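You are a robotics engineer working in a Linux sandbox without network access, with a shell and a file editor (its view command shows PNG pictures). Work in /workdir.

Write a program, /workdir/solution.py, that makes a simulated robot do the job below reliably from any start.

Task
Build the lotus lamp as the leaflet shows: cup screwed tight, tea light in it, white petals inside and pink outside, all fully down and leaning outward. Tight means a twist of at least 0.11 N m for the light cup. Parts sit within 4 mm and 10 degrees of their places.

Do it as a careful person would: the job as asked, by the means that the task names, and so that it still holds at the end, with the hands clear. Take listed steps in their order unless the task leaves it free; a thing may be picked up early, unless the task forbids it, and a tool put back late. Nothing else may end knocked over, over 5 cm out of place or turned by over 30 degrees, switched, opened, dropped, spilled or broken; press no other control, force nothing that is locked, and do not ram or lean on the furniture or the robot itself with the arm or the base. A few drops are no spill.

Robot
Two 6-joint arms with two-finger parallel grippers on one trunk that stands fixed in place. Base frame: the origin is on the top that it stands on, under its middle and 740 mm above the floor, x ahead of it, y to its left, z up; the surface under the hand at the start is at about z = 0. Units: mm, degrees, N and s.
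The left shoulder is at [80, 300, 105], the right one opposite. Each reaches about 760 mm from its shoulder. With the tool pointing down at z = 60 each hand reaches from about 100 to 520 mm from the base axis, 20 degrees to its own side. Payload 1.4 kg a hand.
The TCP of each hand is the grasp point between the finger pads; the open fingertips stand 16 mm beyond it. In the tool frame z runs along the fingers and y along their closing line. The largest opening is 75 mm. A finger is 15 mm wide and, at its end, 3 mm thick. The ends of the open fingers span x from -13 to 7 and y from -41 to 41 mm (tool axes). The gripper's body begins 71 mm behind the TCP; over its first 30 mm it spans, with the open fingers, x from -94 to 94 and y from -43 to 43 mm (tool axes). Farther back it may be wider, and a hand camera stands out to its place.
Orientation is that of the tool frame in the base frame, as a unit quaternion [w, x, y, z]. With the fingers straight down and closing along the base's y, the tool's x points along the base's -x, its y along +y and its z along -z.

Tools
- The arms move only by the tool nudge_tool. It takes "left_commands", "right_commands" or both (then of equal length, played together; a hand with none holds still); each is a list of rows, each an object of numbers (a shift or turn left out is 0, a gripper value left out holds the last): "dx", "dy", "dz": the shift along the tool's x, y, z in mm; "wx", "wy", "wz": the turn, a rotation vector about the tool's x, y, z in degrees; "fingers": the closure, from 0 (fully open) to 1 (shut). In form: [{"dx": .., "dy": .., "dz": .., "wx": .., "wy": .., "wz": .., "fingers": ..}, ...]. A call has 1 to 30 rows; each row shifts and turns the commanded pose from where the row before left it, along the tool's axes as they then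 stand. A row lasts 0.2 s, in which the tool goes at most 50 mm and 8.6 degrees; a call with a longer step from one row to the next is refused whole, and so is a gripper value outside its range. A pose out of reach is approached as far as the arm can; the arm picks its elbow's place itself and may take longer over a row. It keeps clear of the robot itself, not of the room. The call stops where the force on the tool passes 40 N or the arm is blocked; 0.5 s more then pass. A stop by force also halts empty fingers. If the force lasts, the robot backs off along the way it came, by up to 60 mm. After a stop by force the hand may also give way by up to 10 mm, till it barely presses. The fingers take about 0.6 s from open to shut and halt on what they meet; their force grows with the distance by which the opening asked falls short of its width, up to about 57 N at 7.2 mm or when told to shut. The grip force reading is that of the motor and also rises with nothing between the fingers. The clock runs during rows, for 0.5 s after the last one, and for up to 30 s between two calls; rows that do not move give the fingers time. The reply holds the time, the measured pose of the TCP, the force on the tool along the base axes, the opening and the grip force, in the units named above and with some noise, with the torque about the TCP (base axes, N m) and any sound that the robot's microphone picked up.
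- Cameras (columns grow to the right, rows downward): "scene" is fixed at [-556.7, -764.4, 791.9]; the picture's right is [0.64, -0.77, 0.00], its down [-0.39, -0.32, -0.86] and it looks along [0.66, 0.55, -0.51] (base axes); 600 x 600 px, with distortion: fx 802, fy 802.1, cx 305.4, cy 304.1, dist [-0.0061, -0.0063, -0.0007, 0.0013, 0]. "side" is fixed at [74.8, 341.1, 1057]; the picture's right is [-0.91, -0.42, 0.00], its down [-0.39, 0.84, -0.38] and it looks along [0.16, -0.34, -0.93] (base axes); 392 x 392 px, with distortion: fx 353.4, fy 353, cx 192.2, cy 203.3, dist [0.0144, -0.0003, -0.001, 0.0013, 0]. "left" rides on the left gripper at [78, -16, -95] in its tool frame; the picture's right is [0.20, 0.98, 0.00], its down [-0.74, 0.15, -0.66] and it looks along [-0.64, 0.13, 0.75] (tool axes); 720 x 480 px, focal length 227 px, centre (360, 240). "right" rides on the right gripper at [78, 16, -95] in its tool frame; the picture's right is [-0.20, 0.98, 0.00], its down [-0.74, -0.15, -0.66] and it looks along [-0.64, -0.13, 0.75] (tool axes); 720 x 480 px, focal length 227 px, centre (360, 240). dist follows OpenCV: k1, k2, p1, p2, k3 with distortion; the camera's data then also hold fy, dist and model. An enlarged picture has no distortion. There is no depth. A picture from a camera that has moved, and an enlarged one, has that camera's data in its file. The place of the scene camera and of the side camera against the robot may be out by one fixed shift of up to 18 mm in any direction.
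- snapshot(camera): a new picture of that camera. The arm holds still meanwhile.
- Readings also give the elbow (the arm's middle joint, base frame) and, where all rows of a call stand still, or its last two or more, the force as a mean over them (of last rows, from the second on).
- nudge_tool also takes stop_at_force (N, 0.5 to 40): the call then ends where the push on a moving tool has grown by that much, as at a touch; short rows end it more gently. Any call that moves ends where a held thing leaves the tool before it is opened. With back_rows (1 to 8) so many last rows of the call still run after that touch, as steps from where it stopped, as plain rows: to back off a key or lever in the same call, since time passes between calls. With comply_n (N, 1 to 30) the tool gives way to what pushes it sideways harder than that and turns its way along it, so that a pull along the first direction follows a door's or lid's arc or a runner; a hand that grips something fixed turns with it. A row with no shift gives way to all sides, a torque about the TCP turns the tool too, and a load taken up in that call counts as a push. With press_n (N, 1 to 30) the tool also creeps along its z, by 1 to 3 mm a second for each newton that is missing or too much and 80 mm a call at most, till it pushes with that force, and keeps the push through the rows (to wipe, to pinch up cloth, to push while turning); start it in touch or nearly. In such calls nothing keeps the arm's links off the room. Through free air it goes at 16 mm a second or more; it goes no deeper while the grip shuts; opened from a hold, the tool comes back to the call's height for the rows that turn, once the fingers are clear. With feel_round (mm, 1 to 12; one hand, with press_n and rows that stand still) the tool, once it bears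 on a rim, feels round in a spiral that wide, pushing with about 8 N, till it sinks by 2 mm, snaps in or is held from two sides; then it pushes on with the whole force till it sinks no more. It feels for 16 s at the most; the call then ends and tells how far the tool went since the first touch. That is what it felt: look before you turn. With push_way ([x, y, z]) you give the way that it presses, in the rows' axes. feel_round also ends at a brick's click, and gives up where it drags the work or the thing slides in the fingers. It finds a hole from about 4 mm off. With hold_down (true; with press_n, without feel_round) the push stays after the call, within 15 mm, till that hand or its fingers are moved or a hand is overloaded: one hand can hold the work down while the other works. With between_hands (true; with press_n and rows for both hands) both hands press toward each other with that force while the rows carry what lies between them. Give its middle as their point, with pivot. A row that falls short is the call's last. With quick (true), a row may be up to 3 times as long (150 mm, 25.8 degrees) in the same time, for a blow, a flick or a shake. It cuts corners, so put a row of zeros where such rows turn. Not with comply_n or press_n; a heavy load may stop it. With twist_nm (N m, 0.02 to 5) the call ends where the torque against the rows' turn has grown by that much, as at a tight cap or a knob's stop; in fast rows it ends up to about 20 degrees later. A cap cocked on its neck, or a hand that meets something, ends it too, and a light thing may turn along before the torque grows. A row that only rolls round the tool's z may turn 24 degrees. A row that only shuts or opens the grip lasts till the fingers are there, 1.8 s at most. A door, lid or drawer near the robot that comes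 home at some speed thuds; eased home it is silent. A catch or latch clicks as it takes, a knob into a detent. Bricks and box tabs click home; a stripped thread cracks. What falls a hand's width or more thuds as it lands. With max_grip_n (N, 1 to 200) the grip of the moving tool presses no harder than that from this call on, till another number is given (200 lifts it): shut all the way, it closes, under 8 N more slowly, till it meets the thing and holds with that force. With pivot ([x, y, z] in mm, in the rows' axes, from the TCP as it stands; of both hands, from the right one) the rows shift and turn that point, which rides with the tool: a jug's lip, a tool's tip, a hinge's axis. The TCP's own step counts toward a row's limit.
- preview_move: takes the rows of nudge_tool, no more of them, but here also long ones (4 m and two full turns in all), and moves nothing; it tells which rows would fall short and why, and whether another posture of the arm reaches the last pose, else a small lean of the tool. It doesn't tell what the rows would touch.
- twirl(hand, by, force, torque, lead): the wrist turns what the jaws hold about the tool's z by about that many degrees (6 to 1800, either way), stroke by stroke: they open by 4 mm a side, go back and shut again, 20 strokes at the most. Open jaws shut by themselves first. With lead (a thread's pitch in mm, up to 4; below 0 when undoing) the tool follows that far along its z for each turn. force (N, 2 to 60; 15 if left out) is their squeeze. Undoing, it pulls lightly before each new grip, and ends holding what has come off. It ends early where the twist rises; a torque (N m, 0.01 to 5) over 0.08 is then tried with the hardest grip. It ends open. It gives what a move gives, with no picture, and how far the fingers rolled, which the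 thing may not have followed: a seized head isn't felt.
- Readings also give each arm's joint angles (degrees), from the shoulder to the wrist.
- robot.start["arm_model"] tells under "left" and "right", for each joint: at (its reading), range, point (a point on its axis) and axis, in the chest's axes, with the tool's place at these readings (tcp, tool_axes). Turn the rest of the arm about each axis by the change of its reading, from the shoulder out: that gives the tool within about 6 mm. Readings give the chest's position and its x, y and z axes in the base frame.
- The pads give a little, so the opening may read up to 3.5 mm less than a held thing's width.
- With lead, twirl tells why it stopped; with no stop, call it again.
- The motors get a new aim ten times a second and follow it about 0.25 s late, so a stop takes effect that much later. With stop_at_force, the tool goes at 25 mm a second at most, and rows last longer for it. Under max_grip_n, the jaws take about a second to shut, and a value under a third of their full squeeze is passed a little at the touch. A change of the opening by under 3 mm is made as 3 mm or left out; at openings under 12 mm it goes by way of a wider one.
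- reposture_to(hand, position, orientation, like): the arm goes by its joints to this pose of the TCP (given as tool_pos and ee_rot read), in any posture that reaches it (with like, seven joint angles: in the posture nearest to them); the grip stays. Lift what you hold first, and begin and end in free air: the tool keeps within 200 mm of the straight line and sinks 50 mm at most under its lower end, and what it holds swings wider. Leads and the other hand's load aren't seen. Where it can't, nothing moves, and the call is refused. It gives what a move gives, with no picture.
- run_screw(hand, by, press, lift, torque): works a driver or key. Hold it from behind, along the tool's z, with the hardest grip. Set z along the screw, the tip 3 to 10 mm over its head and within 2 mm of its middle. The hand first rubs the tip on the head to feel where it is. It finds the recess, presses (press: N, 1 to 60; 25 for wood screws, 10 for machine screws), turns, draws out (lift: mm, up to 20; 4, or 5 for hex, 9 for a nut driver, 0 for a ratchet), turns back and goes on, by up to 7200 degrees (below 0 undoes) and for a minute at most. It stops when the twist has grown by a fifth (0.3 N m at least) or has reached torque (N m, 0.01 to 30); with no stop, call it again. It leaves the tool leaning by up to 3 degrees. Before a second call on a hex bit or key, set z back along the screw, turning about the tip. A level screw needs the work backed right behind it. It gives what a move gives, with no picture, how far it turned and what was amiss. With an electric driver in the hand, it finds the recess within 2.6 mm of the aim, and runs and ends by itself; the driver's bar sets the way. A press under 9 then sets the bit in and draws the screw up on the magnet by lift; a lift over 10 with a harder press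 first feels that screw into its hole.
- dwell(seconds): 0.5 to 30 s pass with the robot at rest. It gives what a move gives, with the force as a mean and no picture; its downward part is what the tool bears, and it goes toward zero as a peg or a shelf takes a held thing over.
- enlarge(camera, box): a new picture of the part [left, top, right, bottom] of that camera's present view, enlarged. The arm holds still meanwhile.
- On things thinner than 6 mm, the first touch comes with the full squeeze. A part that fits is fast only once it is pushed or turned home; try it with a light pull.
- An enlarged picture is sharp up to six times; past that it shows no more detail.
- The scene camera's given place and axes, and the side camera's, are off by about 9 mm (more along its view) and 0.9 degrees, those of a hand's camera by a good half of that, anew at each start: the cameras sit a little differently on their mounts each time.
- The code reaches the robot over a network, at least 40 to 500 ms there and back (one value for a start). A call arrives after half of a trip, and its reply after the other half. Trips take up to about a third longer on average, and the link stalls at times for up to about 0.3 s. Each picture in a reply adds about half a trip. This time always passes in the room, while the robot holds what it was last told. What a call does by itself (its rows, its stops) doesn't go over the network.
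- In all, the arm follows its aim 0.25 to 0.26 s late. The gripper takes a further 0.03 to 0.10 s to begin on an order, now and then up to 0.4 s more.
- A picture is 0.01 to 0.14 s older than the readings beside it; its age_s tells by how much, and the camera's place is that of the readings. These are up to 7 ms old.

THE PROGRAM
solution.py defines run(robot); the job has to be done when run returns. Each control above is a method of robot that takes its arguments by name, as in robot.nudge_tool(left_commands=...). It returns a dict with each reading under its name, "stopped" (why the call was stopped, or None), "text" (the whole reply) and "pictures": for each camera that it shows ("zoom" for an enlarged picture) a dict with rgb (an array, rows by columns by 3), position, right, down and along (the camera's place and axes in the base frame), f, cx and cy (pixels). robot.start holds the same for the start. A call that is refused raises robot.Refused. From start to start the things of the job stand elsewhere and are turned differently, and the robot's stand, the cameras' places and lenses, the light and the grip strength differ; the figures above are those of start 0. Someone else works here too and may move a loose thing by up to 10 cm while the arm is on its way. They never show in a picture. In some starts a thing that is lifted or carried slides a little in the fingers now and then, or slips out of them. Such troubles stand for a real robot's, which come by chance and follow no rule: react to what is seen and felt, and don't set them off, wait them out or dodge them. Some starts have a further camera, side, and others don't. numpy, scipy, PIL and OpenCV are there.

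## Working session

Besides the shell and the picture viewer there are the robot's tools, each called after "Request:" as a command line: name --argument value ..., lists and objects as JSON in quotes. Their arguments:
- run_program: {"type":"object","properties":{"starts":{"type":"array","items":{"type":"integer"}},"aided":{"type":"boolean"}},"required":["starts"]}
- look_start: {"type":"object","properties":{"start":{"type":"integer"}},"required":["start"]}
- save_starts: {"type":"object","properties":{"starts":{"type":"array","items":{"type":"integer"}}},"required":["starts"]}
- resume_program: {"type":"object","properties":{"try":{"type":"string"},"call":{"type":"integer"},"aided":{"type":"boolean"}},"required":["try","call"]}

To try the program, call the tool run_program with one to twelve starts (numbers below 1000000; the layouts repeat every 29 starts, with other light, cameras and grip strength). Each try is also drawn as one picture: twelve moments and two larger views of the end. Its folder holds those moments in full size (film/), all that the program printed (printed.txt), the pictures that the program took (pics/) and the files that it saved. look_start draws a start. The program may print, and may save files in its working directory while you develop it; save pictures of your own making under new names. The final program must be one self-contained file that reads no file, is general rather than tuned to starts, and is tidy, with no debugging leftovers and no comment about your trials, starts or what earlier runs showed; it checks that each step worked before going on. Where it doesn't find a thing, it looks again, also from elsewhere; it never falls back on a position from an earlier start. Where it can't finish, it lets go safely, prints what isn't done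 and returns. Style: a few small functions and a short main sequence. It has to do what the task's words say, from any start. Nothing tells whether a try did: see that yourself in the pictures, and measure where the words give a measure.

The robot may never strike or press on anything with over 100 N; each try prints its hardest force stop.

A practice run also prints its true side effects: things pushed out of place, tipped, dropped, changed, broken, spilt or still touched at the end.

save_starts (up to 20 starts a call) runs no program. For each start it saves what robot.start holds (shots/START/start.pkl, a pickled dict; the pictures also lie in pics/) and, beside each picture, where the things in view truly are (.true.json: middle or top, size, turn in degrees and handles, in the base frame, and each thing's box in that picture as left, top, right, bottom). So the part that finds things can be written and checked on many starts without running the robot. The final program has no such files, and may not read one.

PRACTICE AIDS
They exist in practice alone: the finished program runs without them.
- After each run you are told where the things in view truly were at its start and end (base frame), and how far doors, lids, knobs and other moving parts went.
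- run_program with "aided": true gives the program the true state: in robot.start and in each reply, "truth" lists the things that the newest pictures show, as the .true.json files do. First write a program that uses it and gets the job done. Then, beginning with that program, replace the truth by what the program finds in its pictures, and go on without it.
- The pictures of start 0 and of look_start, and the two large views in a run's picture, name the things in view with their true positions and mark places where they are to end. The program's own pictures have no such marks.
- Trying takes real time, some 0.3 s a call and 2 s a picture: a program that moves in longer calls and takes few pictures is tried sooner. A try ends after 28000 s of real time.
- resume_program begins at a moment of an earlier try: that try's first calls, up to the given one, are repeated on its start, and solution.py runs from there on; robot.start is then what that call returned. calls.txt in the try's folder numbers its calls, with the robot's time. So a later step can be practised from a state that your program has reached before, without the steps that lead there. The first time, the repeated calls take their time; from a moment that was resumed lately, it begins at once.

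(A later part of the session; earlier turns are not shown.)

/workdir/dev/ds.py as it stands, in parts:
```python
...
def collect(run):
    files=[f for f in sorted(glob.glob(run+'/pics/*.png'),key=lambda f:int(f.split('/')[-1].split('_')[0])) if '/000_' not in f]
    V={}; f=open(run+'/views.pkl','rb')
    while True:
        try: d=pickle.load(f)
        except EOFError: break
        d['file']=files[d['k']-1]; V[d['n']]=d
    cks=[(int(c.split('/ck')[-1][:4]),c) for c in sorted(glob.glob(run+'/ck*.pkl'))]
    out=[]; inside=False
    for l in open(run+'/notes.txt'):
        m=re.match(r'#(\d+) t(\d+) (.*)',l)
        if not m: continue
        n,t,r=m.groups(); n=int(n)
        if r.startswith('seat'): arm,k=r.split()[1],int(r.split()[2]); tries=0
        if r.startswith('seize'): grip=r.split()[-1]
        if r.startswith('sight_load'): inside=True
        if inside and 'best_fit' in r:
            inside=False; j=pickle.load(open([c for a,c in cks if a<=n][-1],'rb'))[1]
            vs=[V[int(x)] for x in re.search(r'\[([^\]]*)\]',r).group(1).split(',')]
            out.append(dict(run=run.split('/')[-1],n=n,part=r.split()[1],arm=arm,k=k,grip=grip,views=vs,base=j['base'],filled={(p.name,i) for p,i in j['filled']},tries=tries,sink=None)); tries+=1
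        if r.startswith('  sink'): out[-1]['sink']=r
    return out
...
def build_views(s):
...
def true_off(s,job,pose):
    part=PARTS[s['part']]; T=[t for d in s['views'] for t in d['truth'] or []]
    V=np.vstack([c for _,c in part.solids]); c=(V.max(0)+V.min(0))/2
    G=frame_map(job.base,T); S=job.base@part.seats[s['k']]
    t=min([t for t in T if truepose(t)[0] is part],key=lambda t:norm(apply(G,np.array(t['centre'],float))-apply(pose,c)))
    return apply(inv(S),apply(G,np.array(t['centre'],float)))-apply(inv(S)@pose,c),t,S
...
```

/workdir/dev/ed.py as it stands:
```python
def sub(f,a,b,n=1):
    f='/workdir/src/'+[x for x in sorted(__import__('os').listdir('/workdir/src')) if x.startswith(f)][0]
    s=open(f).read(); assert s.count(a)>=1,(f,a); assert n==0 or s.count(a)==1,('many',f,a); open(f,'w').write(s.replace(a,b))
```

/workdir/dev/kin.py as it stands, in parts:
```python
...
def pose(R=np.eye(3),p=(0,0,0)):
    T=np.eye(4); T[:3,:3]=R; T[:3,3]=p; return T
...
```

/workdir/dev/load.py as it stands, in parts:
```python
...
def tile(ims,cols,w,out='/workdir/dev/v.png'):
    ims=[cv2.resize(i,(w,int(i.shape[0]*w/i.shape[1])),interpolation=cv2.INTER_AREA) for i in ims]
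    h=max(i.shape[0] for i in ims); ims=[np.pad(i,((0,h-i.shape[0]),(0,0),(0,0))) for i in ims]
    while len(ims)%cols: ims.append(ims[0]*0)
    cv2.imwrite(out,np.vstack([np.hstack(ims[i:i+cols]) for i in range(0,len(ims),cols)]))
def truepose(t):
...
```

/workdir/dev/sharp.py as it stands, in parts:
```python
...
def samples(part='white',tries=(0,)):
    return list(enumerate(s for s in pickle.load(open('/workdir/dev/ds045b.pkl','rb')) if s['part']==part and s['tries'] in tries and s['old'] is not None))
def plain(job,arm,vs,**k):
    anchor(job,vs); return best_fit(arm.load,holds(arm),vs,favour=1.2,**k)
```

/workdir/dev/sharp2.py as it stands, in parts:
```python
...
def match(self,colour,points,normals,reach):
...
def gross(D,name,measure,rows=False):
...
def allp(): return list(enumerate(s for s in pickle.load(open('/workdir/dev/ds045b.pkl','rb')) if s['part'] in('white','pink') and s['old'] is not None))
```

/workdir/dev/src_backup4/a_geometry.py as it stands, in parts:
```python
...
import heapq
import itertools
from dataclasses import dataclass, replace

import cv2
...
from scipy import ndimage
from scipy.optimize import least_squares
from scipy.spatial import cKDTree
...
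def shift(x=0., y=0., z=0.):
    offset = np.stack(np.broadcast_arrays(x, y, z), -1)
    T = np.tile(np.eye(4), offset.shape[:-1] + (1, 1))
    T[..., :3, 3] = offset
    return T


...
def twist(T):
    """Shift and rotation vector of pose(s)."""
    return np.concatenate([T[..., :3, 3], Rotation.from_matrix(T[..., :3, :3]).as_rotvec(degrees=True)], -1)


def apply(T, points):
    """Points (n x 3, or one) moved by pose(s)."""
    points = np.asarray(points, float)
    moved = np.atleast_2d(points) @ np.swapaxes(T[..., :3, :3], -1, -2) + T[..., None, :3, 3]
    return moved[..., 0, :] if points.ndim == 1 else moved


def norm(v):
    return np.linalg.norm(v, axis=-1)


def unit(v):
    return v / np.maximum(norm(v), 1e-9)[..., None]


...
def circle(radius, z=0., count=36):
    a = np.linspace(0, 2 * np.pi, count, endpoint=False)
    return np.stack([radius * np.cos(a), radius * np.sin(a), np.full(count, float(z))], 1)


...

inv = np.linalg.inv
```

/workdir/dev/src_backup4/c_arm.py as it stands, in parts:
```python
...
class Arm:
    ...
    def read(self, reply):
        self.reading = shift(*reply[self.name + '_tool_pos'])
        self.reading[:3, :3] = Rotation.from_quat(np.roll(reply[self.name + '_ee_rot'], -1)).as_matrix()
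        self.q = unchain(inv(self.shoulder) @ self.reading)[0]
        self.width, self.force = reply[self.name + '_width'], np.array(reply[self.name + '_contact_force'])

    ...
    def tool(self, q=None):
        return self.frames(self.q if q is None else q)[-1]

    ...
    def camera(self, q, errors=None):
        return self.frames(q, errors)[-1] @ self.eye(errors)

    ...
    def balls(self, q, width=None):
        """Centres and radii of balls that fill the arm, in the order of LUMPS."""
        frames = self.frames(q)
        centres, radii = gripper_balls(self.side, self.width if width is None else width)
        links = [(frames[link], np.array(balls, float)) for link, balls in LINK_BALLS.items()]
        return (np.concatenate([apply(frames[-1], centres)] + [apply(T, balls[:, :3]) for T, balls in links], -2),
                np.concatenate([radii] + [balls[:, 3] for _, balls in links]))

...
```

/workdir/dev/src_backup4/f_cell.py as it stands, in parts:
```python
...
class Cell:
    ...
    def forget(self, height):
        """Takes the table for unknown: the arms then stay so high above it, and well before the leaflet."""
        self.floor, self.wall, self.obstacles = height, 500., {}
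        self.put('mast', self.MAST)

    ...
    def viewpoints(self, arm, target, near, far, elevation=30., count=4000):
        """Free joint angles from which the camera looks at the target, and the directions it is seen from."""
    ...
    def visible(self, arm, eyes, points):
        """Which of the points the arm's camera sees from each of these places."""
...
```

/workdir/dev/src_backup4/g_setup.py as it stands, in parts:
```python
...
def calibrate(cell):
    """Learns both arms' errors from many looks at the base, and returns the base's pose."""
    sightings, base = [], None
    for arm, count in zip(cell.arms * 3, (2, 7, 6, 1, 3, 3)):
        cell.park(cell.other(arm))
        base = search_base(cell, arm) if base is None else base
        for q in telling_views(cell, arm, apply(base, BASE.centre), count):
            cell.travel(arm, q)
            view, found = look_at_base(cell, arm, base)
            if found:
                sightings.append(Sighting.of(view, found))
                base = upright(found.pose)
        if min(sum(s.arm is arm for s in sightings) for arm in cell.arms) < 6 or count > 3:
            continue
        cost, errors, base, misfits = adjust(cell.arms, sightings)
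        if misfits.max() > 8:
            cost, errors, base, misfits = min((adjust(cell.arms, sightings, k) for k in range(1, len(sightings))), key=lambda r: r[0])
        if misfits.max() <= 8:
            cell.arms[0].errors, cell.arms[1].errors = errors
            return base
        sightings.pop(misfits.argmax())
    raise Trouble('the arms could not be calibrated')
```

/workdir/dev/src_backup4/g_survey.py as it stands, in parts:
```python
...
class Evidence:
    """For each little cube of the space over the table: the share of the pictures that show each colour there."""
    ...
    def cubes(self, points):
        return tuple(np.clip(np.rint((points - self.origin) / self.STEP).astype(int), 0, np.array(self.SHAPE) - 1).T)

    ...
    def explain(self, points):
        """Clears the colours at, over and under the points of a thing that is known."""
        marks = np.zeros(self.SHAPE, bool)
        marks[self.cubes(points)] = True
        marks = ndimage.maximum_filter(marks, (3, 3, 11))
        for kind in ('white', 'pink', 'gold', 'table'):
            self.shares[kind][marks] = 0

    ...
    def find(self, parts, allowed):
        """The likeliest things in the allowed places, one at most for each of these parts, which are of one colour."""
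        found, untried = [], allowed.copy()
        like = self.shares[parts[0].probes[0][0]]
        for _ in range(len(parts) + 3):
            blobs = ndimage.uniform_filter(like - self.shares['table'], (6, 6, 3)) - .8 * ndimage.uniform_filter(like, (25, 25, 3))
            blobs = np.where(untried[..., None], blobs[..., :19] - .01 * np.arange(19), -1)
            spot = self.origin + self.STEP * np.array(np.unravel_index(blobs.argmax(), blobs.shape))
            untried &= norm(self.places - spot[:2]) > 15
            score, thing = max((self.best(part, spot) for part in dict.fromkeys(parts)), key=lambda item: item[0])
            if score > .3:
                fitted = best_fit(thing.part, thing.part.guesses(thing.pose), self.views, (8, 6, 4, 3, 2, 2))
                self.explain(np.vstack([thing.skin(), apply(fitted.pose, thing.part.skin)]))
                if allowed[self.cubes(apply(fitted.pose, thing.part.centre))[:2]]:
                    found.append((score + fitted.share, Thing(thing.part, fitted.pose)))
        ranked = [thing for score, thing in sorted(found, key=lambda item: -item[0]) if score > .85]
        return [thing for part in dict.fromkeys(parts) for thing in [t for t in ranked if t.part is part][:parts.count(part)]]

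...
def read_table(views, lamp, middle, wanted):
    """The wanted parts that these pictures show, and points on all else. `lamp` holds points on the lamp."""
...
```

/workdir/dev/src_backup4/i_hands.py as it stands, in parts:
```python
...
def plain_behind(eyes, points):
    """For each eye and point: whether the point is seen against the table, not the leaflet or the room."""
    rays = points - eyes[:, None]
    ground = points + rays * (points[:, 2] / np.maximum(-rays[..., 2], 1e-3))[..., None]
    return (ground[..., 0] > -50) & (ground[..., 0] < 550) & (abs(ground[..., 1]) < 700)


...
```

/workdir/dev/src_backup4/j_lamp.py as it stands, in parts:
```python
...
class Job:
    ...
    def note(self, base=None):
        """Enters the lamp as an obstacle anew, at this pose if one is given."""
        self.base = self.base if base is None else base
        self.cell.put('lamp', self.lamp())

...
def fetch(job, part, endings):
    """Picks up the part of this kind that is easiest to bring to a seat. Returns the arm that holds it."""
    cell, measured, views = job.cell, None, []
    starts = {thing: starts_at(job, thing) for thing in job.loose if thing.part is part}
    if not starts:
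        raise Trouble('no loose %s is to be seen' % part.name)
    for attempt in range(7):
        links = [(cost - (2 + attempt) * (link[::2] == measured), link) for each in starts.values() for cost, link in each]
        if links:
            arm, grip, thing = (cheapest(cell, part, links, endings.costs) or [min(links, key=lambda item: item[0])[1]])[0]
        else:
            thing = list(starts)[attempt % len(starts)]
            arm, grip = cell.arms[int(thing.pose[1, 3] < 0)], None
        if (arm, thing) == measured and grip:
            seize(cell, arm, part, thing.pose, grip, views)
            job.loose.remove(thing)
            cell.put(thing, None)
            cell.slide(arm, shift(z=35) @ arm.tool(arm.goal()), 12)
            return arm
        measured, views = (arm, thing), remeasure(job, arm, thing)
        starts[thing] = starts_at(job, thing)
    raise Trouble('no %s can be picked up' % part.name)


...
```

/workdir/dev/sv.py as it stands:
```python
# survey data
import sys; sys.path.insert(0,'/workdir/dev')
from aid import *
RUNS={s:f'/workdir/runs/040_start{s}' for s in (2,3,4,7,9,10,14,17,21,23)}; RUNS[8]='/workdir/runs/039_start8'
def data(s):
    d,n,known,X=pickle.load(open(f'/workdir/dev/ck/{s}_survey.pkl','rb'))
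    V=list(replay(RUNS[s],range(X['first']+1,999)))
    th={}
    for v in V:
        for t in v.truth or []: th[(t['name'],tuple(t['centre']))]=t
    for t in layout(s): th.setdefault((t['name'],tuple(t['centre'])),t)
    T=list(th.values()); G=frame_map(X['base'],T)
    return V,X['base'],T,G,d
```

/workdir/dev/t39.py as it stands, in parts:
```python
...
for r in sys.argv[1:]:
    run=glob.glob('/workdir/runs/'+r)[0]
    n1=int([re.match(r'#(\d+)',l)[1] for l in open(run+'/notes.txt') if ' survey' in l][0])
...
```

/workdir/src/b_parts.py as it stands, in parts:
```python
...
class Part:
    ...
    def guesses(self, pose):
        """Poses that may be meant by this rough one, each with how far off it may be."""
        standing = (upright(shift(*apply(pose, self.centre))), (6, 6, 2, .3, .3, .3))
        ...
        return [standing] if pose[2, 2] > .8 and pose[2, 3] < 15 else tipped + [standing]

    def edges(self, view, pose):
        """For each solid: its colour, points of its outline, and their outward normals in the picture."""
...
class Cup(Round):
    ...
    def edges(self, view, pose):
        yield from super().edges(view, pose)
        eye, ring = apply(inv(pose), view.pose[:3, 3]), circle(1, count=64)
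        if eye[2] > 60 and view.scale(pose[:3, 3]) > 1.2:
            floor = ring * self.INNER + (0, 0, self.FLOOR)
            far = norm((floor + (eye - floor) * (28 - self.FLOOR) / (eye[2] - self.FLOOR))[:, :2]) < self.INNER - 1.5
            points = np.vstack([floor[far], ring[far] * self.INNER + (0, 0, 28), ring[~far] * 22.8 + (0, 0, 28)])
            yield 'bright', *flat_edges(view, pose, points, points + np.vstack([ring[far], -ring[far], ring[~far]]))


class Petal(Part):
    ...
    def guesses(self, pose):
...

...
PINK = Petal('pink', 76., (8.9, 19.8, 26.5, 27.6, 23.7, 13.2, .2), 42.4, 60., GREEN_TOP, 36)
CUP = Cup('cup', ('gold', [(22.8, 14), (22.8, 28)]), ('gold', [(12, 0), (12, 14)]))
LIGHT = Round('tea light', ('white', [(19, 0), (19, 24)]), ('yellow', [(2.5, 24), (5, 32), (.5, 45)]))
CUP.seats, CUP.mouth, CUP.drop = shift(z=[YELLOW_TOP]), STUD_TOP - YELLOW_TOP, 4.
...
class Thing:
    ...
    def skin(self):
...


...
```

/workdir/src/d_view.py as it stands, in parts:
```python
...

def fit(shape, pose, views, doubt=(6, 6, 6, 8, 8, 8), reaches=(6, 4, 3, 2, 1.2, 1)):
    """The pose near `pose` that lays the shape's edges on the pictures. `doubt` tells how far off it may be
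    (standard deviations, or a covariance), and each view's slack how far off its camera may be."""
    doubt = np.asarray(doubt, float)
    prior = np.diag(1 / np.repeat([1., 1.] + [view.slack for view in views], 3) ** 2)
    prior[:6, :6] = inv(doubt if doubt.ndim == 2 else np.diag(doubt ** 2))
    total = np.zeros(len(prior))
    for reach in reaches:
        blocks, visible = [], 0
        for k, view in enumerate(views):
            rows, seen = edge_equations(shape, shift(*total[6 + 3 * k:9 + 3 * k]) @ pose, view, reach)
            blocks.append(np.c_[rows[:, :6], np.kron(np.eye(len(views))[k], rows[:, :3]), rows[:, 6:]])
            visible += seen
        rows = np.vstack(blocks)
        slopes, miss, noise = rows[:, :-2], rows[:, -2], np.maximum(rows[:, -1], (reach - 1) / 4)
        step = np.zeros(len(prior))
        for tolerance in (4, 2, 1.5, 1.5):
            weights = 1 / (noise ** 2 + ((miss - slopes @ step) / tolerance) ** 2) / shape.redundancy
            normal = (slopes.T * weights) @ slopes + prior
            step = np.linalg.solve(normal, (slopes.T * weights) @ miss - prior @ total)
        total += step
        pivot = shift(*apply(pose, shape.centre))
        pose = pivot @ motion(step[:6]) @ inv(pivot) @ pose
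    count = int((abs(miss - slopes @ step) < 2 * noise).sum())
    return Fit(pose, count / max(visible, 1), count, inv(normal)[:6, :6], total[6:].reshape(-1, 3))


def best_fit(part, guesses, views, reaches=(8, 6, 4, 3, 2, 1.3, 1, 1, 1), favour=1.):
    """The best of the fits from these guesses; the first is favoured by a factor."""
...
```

```bash
cd /workdir/dev && cat > t40.py <<'E'
from sv import *
import load as M
_b=M.best_fit; _e=Evidence.best; last={}
def best(s,part,near):
    r=_e(s,part,near); last[part]=r[0]; return r
Evidence.best=best
def bf(part,g,v,*a,**k):
    f=_b(part,g,v,*a,**k)
    if part is not RACK:
        d=min(norm(apply(G@truepose(t)[1],part.centre)-apply(f.pose,part.centre)) for t in T if truepose(t)[0] is part)
        out.append('%s%s %.2f+%.2f'%(part.name[0],'' if d<15 else '!',last[part],f.share))
    return f
M.best_fit=bf
for s in map(int,sys.argv[1:]):
    V,base,T,G,d=data(s); SNAP[0]=False; out=[]
    for v in V: v.slack=1.
    things,rest=read_table(V,apply(base,BASE.skin),base[1,3],[CUP,LIGHT]+[WHITE]*5+[PINK]*5)
    print(s,len(things),' | '.join(out),flush=True)
E
cat > t41.py <<'E'
from sharp2 import *
for n in('cup','tea'):
    D=samples(n,(0,1,2)); gross(D,n,plain)
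    for i,s in D:
        job,arm,vs=build_views(s); f=plain(job,arm,vs); e,t,S=true_off(s,job,f.pose); ms=[]
        for j in range(4):
            m=np.concatenate([np.zeros(0)]+[(lambda r:r[0][r[1]])(v.match(c,P,nn,1.)) for v in vs for c,P,nn in list(arm.load.edges(v,f.pose))[j:j+1] if len(P)])
            ms.append('%d:%.2f'%(len(m),np.median(m)) if len(m) else '-')
        print(i,e.round(1),'sh %.2f n %d'%(f.share,f.count),ms)
E
(python t40.py 8 4 7 9 17 3 > o1.txt & python t41.py > o2.txt; wait); cat o1.txt o2.txt
```

```text
8 11 p 0.86+0.93 | p 0.73+0.91 | p! 0.32+0.32 | p 0.78+0.88 | p 0.90+0.93 | p 0.69+0.87 | p! 0.54+0.31 | w 0.56+0.89 | t! 0.61+0.34 | w 0.75+0.91 | w 0.67+0.95 | w 0.61+0.87 | t 0.65+0.83 | c 0.89+0.81 | c! 0.34+0.54 | c! 0.35+0.53
4 12 p 0.77+0.89 | p 0.79+0.91 | p 0.90+0.89 | p 0.69+0.96 | p 0.72+0.76 | p! 0.34+0.33 | t 0.81+0.73 | w 0.79+0.95 | w 0.76+0.90 | w 0.69+0.86 | w 0.60+0.56 | w 0.56+0.92 | c 0.91+0.80 | c! 0.40+0.56 | c! 0.59+0.54
7 12 p 0.75+0.91 | p 0.75+0.98 | p 0.82+0.96 | p 0.80+0.96 | p 0.80+0.94 | t 0.74+0.76 | w 0.77+0.90 | w 0.79+0.96 | w 0.72+0.93 | w 0.77+0.89 | w 0.79+0.88 | w! 0.43+0.44 | t! 0.37+0.40 | w! 0.40+0.59 | c 0.88+0.82 | c! 0.64+0.51 | c! 0.36+0.52 | c! 0.35+0.50
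9 12 p 0.75+0.95 | p 0.85+1.00 | p 0.78+0.94 | p 0.85+0.94 | p 0.85+0.95 | w 0.70+0.93 | w 0.53+0.87 | w 0.71+0.91 | w 0.70+0.91 | t 0.67+0.91 | w 0.72+0.90 | w! 0.42+0.36 | t! 0.46+0.62 | c 0.87+0.84 | c! 0.61+0.55
17 12 p 0.71+0.93 | p 0.71+0.85 | p 0.84+0.97 | p 0.88+0.97 | p 0.75+0.95 | p 0.36+0.87 | w 0.76+0.91 | t 0.66+0.74 | w 0.79+0.96 | w 0.77+0.90 | w 0.67+0.95 | w 0.69+0.96 | c 0.83+0.80
3 12 p 0.78+0.96 | p 0.86+0.93 | p 0.73+0.90 | p 0.80+0.87 | p 0.65+0.66 | t 0.72+0.62 | w 0.75+0.90 | w 0.80+0.96 | w 0.74+0.95 | w 0.64+0.98 | w 0.80+0.99 | t! 0.55+0.51 | c 0.81+0.80 | c! 0.43+0.51 | c! 0.38+0.27 | c! 0.41+0.55
cup mean [ 0.15 -0.05  0.42] sd [0.56 0.69 0.44] n 209 sh 0.65 sh5% 0.54 bad 0  7s
0 [-0.2 -1.1  1.1] sh 0.77 n 262 ['138:-0.10', '-', '158:-0.19', '-']
1 [1.  0.7 0.3] sh 0.65 n 213 ['124:-0.15', '20:-0.22', '133:-0.20', '-']
2 [0.2 0.3 0.4] sh 0.65 n 196 ['113:-0.21', '17:0.01', '117:-0.27', '-']
3 [0.7 0.7 0.6] sh 0.55 n 113 ['84:-0.23', '17:-0.16', '50:-0.13', '-']
4 [-0.  -0.3  0.3] sh 0.71 n 243 ['127:-0.03', '30:-0.08', '146:-0.36', '-']
5 [ 0.4 -0.8  0.3] sh 0.69 n 221 ['109:-0.14', '13:-0.02', '139:-0.22', '-']
6 [ 0.4 -1.2  1. ] sh 0.67 n 227 ['116:-0.13', '24:0.19', '111:-0.07', '-']
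7 [-1.2  1.1  1.1] sh 0.53 n 153 ['103:-0.17', '13:0.13', '78:-0.35', '-']
8 [ 0.   0.2 -0.5] sh 0.58 n 142 ['82:-0.26', '41:-0.20', '75:-0.13', '-']
9 [-0.1 -0.1  0.1] sh 0.63 n 215 ['125:-0.12', '22:-0.19', '99:-0.15', '-']
10 [-0.1 -0.4  0.3] sh 0.70 n 206 ['98:-0.00', '12:-0.09', '107:-0.03', '-']
11 [0.8 0.2 0.2] sh 0.63 n 196 ['122:-0.12', '31:-0.14', '112:-0.10', '-']
tea mean [-0.14 -0.19 -0.55] sd [0.48 0.6  0.46] n 134 sh 0.82 sh5% 0.58 bad 0  7s
0 [-0.5  0.3 -0.9] sh 0.81 n 153 ['128:-0.22', '48:-0.19', '-', '-']
1 [-0.2  0.2 -0.8] sh 0.87 n 153 ['142:-0.10', '19:-0.19', '-', '-']
2 [-0.1  0.7  0.4] sh 0.59 n 84 ['86:-0.09', '-', '-', '-']
3 [ 0.3  0.  -0.1] sh 0.55 n 72 ['81:-0.01', '-', '-', '-']
4 [-0.1  0.5 -0.7] sh 0.82 n 138 ['132:-0.24', '17:-0.10', '-', '-']
5 [-1.   0.4 -1.2] sh 0.88 n 167 ['147:-0.09', '33:-0.05', '-', '-']
6 [ 0.7 -0.5 -0.2] sh 0.85 n 150 ['126:-0.09', '34:-0.14', '-', '-']
7 [ 0.8 -0.6 -0.3] sh 0.77 n 120 ['101:-0.13', '19:-0.15', '-', '-']
8 [ 0.6 -0.8 -0.4] sh 0.76 n 141 ['114:-0.04', '34:-0.25', '-', '-']
9 [-0.4 -0.7 -0.9] sh 0.86 n 128 ['134:-0.07', '8:-0.12', '-', '-']
10 [-0.5 -0.4 -1.1] sh 0.83 n 134 ['145:-0.12', '8:-0.12', '-', '-']
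11 [-0.5  0.1 -1.3] sh 0.84 n 107 ['106:-0.13', '2:-0.01', '-', '-']
12 [ 0.2  0.4 -0.7] sh 0.81 n 112 ['115:-0.03', '9:0.01', '-', '-']
13 [-0.4 -1.4  0.3] sh 0.87 n 155 ['134:-0.12', '29:-0.26', '-', '-']
14 [-0.7 -1.1 -0.4] sh 0.82 n 134 ['140:-0.11', '11:-0.36', '-', '-']
15 [-0.5 -0.6 -0.5] sh 0.94 n 144 ['130:-0.06', '21:-0.17', '-', '-']
16 [-0.   0.3 -0.6] sh 0.61 n 91 ['94:-0.09', '-', '-', '-']
```

```bash
cd /workdir/dev && python - <<'E'
from ed import sub
sub('b',"CUP = Cup('cup', ('gold', [(22.8, 14), (22.8, 28)])","CUP = Cup('cup', ('gold', [(22.7, 14), (22.7, 28)])")
sub('b',"ring[~far] * 22.8","ring[~far] * 22.7")
sub('b',"('white', [(19, 0), (19, 24)])","('white', [(18.9, 0), (18.9, 24)])")
sub('g_survey',"""            score, thing = max((self.best(part, spot) for part in dict.fromkeys(parts)), key=lambda item: item[0])
            if score > .3:
                fitted = best_fit(thing.part, thing.part.guesses(thing.pose), self.views, (8, 6, 4, 3, 2, 2))
                self.explain(np.vstack([thing.skin(), apply(fitted.pose, thing.part.skin)]))
                if allowed[self.cubes(apply(fitted.pose, thing.part.centre))[:2]]:
                    found.append((score + fitted.share, Thing(thing.part, fitted.pose)))
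        ranked = [thing for score, thing in sorted(found, key=lambda item: -item[0]) if score > .85]
""","""            rough = [self.best(part, spot) for part in dict.fromkeys(parts)]
            fits = [(score, thing, best_fit(thing.part, thing.part.guesses(thing.pose), self.views, (8, 6, 4, 3, 2, 2)))
                    for score, thing in rough if score > max(.3, max(rough, key=first)[0] - .2)]
            if fits:
                score, thing, fitted = max(fits, key=lambda item: item[0] + item[2].share)
                self.explain(np.vstack([thing.skin(), apply(fitted.pose, thing.part.skin)]))
                if allowed[self.cubes(apply(fitted.pose, thing.part.centre))[:2]]:
                    found.append((score + fitted.share, Thing(thing.part, fitted.pose)))
        ranked = [thing for score, thing in sorted(found, key=first, reverse=True) if score > 1]
""")
sub('a',"inv = np.linalg.inv\n","inv, first = np.linalg.inv, operator.itemgetter(0)\n")
sub('a',"import itertools\n","import itertools\nimport operator\n")
E
grep -n "first" ../src/*.py | cut -c1-170
cat > t42.py <<'E'
from sharp2 import *
D=allp(); ims=[]
for i in map(int,sys.argv[1:]):
    s=D[i][1]; job,arm,vs=build_views(s); cell=job.cell
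    ck=[c for c in sorted(glob.glob('/workdir/runs/'+s['run']+'/ck*.pkl')) if int(c.split('/ck')[-1][:4])<=s['n']][-1]
    d=pickle.load(open(ck,'rb'))[0]; cell.obstacles=d['obstacles']; cell.floor,cell.wall,cell.middle=d['floor'],d['wall'],d['middle']; job.note()
    other=cell.other(arm); pose=arm.tool()@arm.hold; part=arm.load
    points=apply(pose,part.balls[part.balls[:,2]<30]); target=points.mean(0); S=job.base@part.seats[s['k']]
    t0=time.time(); q=np.vstack([cell.viewpoints(other,target,130+a,130+b,15,12000)[0] for a,b in((0,100),(0,100),(100,290),(100,290))]); eyes=other.camera(q)[:,:3,3]
    vis=cell.visible(other,eyes,points); seen=vis.mean(1); pl=plain_behind(eyes,points).mean(1); print(i,len(q),time.time()-t0,twist(S)[[0,1,5]])
    im=np.zeros((500,500,3),np.uint8)
    def px(e):
        w=apply(inv(S),e)-[0,0,28]; r=90-np.degrees(np.arcsin(w[2]/norm(w))); return tuple((250+unit(w[:2])*[1,-1]*r*2.7).astype(int))
    for r in(30,60,90): cv2.circle(im,(250,250),int(r*2.7),(70,70,70))
    for e,v,p in zip(eyes,seen,pl): cv2.circle(im,px(e),int(900/norm(e-target)),(255*p*v,255*v,120+135*v),-1)
    for k,v in enumerate(vs): cv2.circle(im,px(v.pose[:3,3]),9,(0,255,0) if k else(255,0,0),2)
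    cv2.putText(im,f"{i} {s['arm']} {s['k']}",(5,20),0,.6,(255,255,255)); ims.append(im)
tile(ims,3,500)
E
python t42.py 109 180 210 3 30 60
```

```text
../src/a_geometry.py:3:The arms are first calibrated against the lamp's base with their own cameras. Parts are found by
../src/a_geometry.py:115:inv, first = np.linalg.inv, operator.itemgetter(0)
../src/d_view.py:179:    """The best of the fits from these guesses; the first is favoured by a factor."""
../src/g_survey.py:111:                    for score, thing in rough if score > max(.3, max(rough, key=first)[0] - .2)]
../src/g_survey.py:117:        ranked = [thing for score, thing in sorted(found, key=first, reverse=True) if score > 1]
../src/h_grips.py:95:    (first, first_radii), (second, second_radii) = gripper_balls(giver.side, given.opening), gripper_balls(-giver.side, taken.opening)
../src/h_grips.py:96:    return min((cdist(apply(given.pose @ shift(z=-gone), first), apply(taken.pose @ shift(z=-coming), second))
../src/h_grips.py:97:                - first_radii[:, None] - second_radii).min() for gone, coming in ((0, 0), (25, 0), (0, 25)))
../src/h_grips.py:115:        (first, first_radii), (second, second_radii) = giver.balls(q[0][0], 40), taker.balls(q[1][0], 40)
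../src/h_grips.py:116:        gaps = cdist(first, second) - first_radii[:, None] - second_radii
../src/j_lamp.py:226:        for first in range(len(grips)):
../src/j_lamp.py:227:            stroke = list(itertools.takewhile(free.__contains__, grips[first:] + grips[:first]))[:40]
109 284 1.1669707298278809 [442.6  205.57 -57.86]
180 279 0.9963977336883545 [482.16 226.79 -80.57]
210 316 0.7235558032989502 [ 454.46   34.92 -100.01]
3 363 0.7924027442932129 [ 408.93   78.97 -131.14]
30 457 0.7873725891113281 [ 380.42 -114.99  158.47]
60 242 0.8242826461791992 [423.09  21.96 -54.65]
```

View /workdir/dev/v.png

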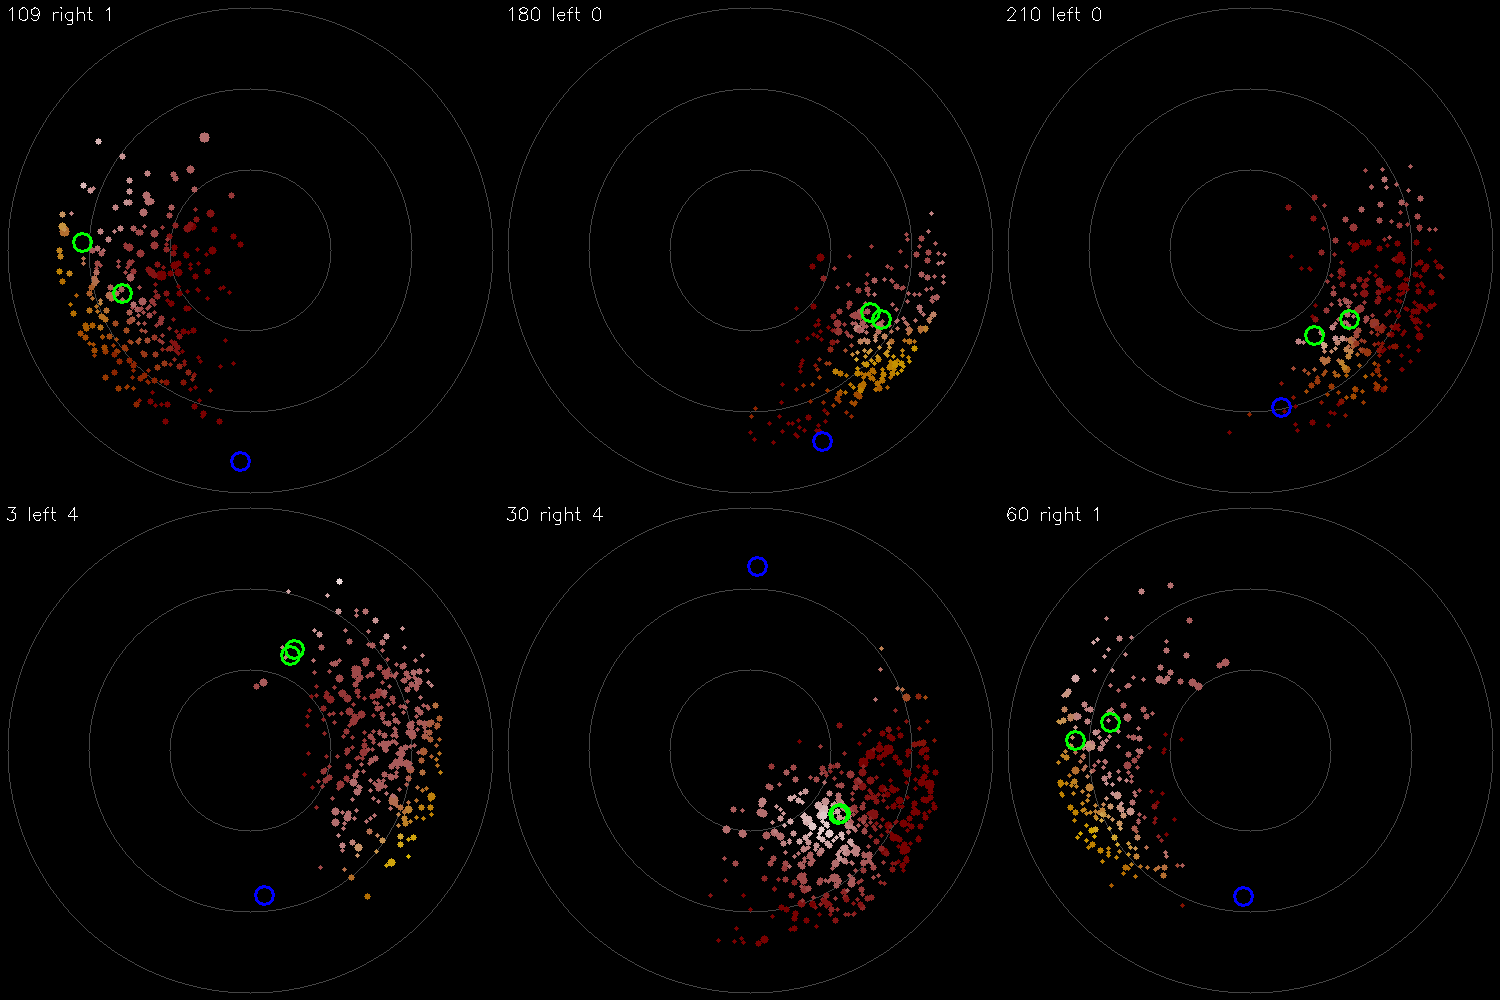

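```bash
cd /workdir/dev && python - <<'E'
from ed import sub
sub('a',"inv, first = np.linalg.inv, operator.itemgetter(0)\n","inv, lead = np.linalg.inv, operator.itemgetter(0)\n")
sub('g_survey',"key=first","key=lead",0)
sub('j',"min(links, key=lambda item: item[0])","min(links, key=lead)")
sub('e',"key=lambda r: r[0])","key=lead)") if "key=lambda r: r[0])" in open('/workdir/src/e_calibrate.py').read() else sub('g_setup',"key=lambda r: r[0])","key=lead)")
sub('a',"from scipy.optimize","from scipy.linalg import block_diag\nfrom scipy.optimize")
sub('d','''    (standard deviations, or a covariance), and each view's slack how far off its camera may be."""
    doubt = np.asarray(doubt, float)
    prior = np.diag(1 / np.repeat([1., 1.] + [view.slack for view in views], 3) ** 2)
    prior[:6, :6] = inv(doubt if doubt.ndim == 2 else np.diag(doubt ** 2))
''','''    and each view's slack how far off its camera may be: both as standard deviations, or as a covariance."""
    prior = inv(block_diag(covariance(doubt, 6), *[covariance(view.slack, 3) for view in views]))
''')
sub('d',"def fit(shape","""def covariance(doubt, size):
    return doubt if np.ndim(doubt) == 2 else np.eye(size) * np.square(doubt)


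def fit(shape""")
sub('d',"tells how far off it may be\n","tells how far off it may be,\n")
E
cat > t43.py <<'E'
from sharp2 import *
for i,s in allp()[::2]:
    job,arm,vs=build_views(s)
    F=[fit(BASE,job.base,[v],(2.5,2.5,2,.3,.3,1),(5,3,2,1.2,1,1)) for v in vs]
    t=[twist(inv(job.base@shift(z=53))@f.pose@shift(z=53)) for f in F]
    if min(f.share for f in F)<.6: print(i,s['arm'][0],s['k'],[('%.2f'%f.share,f.count) for f in F],'own-others',(t[0]-(t[1]+t[2])/2).round(1),'sd',np.sqrt(np.linalg.eigvalsh(F[0].spread[:3,:3])).round(2))
    elif i%10==0: print('      ',i,s['arm'][0],s['k'],[('%.2f'%f.share,f.count) for f in F],'own-others',(t[0]-(t[1]+t[2])/2).round(1),'sd',[np.sqrt(np.linalg.eigvalsh(f.spread[:3,:3])).round(2) for f in F])
E
python t43.py
```

```text
       0 l 1 [('0.86', 231), ('0.95', 189), ('1.00', 208)] own-others [-1.9 -0.5  0.7 -0.  -0.1 -0. ] sd [array([1.03, 1.08, 1.09]), array([0.04, 0.05, 0.14]), array([0.04, 0.05, 0.13])]
       10 l 4 [('0.72', 74), ('0.77', 220), ('0.74', 198)] own-others [-0.8 -0.5  1.3 -0.1  0.   0.1] sd [array([1.03, 1.08, 1.09]), array([0.03, 0.04, 0.24]), array([0.03, 0.04, 0.26])]
12 l 3 [('0.42', 14), ('0.91', 208), ('0.78', 204)] own-others [-1.1 -1.7 -0.2 -0.2  0.2 -1.6] sd [1.04 1.09 1.3 ]
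       20 l 0 [('0.69', 162), ('0.90', 233), ('0.79', 225)] own-others [ 0.3 -1.5 -1.1  0.1  0.4 -0.1] sd [array([1.03, 1.08, 1.08]), array([0.03, 0.03, 0.18]), array([0.03, 0.04, 0.22])]
       30 r 4 [('0.78', 181), ('0.89', 204), ('0.87', 153)] own-others [-1.9 -0.9 -0.  -0.2  0.   0. ] sd [array([1.03, 1.08, 1.09]), array([0.03, 0.04, 0.12]), array([0.03, 0.04, 0.19])]
       40 r 4 [('0.77', 189), ('0.99', 148), ('0.92', 141)] own-others [-2.2 -1.4  0.6 -0.3 -0.   0.1] sd [array([1.03, 1.08, 1.09]), array([0.04, 0.05, 0.19]), array([0.03, 0.05, 0.17])]
       50 r 4 [('0.78', 193), ('0.88', 190), ('0.87', 126)] own-others [-1.5 -0.8 -0.8 -0.3  0.1  0.2] sd [array([1.03, 1.08, 1.09]), array([0.03, 0.04, 0.09]), array([0.03, 0.05, 0.2 ])]
       60 r 1 [('0.68', 60), ('0.87', 157), ('0.69', 159)] own-others [ 0.7 -2.2 -0.4 -0.4  0.2 -0.2] sd [array([1.03, 1.09, 1.09]), array([0.04, 0.04, 0.27]), array([0.04, 0.04, 0.26])]
64 l 0 [('0.58', 32), ('0.79', 100), ('0.94', 110)] own-others [ 1.  -0.6  1.1 -0.5 -0.1 -0.2] sd [1.04 1.09 1.1 ]
       70 l 0 [('0.84', 129), ('0.91', 198), ('0.91', 203)] own-others [-0.6 -0.6 -0.2 -0.   0.1 -0.1] sd [array([1.03, 1.08, 1.08]), array([0.03, 0.03, 0.12]), array([0.03, 0.04, 0.19])]
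       80 l 0 [('0.87', 87), ('0.93', 169), ('0.92', 166)] own-others [-1.3  0.5 -0.2  0.2  0.2  0.2] sd [array([1.03, 1.08, 1.08]), array([0.03, 0.04, 0.23]), array([0.03, 0.04, 0.21])]
       90 l 2 [('0.91', 233), ('0.90', 203), ('0.91', 175)] own-others [-0.2 -1.3 -0.8  0.   0.2 -0. ] sd [array([1.03, 1.08, 1.09]), array([0.03, 0.04, 0.12]), array([0.04, 0.04, 0.15])]
       100 r 3 [('0.87', 105), ('0.75', 135), ('0.92', 98)] own-others [-1.2  0.3  0.   0.  -0.1 -0. ] sd [array([1.03, 1.08, 1.09]), array([0.04, 0.04, 0.25]), array([0.05, 0.07, 0.32])]
104 l 1 [('0.69', 96), ('0.53', 56), ('0.68', 93)] own-others [-1.7 -0.6 -0.5 -0.3 -0.1  0.2] sd [1.03 1.08 1.1 ]
110 r 1 [('0.59', 124), ('0.74', 201), ('0.90', 202)] own-others [-2.  -1.1 -0.1 -0.2  0.1 -0. ] sd [1.03 1.08 1.09]
118 l 0 [('0.45', 72), ('0.79', 181), ('0.91', 170)] own-others [-0.4 -0.1 -1.2 -0.1 -0.3  0.5] sd [1.03 1.08 1.09]
       120 l 1 [('0.68', 55), ('0.96', 115), ('0.89', 150)] own-others [ 1.2 -0.1  0.5 -0.1  0.3  0. ] sd [array([1.03, 1.08, 1.09]), array([0.04, 0.07, 0.64]), array([0.03, 0.04, 0.26])]
122 r 1 [('0.49', 60), ('0.86', 170), ('0.90', 197)] own-others [-1.7 -1.  -0.2 -0.4  0.2 -0.1] sd [1.03 1.08 1.09]
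124 r 1 [('0.38', 59), ('0.90', 219), ('0.94', 229)] own-others [-0.2 -1.6 -0.8 -0.1 -0.1  0.1] sd [1.03 1.09 1.09]
       130 r 4 [('0.78', 186), ('0.96', 74), ('0.98', 87)] own-others [-1.1 -0.3  0.9  0.  -0.   0.1] sd [array([1.03, 1.08, 1.09]), array([0.08, 0.09, 0.34]), array([0.08, 0.09, 0.36])]
138 r 4 [('0.55', 105), ('0.96', 125), ('0.91', 118)] own-others [-1.3 -0.6 -0.3 -0.1 -0.3 -0.1] sd [1.03 1.08 1.1 ]
140 l 0 [('0.89', 40), ('0.51', 84), ('0.79', 95)] own-others [ 0.3 -0.3 -0.4 -0.1  0.3 -0.2] sd [1.05 1.09 1.1 ]
146 r 1 [('0.49', 86), ('0.75', 214), ('0.78', 226)] own-others [-0.5 -0.6 -0.1  0.1  0.1 -0.2] sd [1.03 1.08 1.09]
148 r 1 [('0.48', 78), ('0.90', 196), ('0.83', 129)] own-others [-0.6  0.6  0.9  0.1 -0.   0. ] sd [1.03 1.08 1.09]
       150 r 0 [('0.66', 81), ('0.94', 179), ('0.90', 194)] own-others [-0.4 -0.7  0.6  0.  -0.3 -0. ] sd [array([1.03, 1.08, 1.09]), array([0.04, 0.04, 0.17]), array([0.03, 0.04, 0.16])]
154 r 0 [('0.42', 79), ('0.92', 188), ('0.94', 81)] own-others [ 0.3  0.3  1.1  0.1 -0.2  0.3] sd [1.03 1.08 1.08]
156 l 4 [('0.48', 67), ('0.77', 156), ('0.98', 122)] own-others [-0.3 -0.7 -0.7  0.1  0.2  0.1] sd [1.03 1.08 1.09]
       160 r 0 [('1.00', 139), ('0.86', 129), ('0.91', 107)] own-others [-0.4 -0.5  2.2 -0.1 -0.1 -0. ] sd [array([1.03, 1.08, 1.08]), array([0.03, 0.04, 0.19]), array([0.04, 0.05, 0.21])]
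       170 r 1 [('0.95', 112), ('0.93', 140), ('0.83', 177)] own-others [-0.7  0.1  0.2  0.2 -0.2  0. ] sd [array([1.03, 1.08, 1.08]), array([0.04, 0.06, 0.22]), array([0.04, 0.04, 0.21])]
178 l 0 [('0.44', 74), ('0.88', 225), ('0.85', 223)] own-others [-1.3 -0.7  0.1 -0.1 -0.1 -0.1] sd [1.03 1.08 1.09]
180 l 0 [('0.36', 62), ('0.92', 222), ('0.88', 216)] own-others [-0.4 -1.5  0.2 -0.2 -0.2 -0.3] sd [1.03 1.08 1.09]
       190 l 0 [('0.91', 106), ('0.97', 205), ('0.88', 162)] own-others [-0.4 -0.7 -0.6  0.1 -0.  -0.1] sd [array([1.03, 1.08, 1.08]), array([0.03, 0.04, 0.17]), array([0.04, 0.05, 0.24])]
198 r 2 [('0.84', 46), ('0.53', 60), ('0.58', 53)] own-others [-0.   1.8  0.3  0.3  0.  -0.1] sd [1.05 1.08 1.09]
       200 l 2 [('0.93', 233), ('0.92', 159), ('0.91', 181)] own-others [-0.2 -1.3 -0.1 -0.1  0.3  0. ] sd [array([1.03, 1.08, 1.09]), array([0.03, 0.04, 0.16]), array([0.03, 0.04, 0.15])]
210 l 0 [('0.57', 42), ('0.88', 77), ('0.94', 147)] own-others [-1.1 -0.2 -0.8 -0.   0.3  2.1] sd [1.03 1.09 1.1 ]
```

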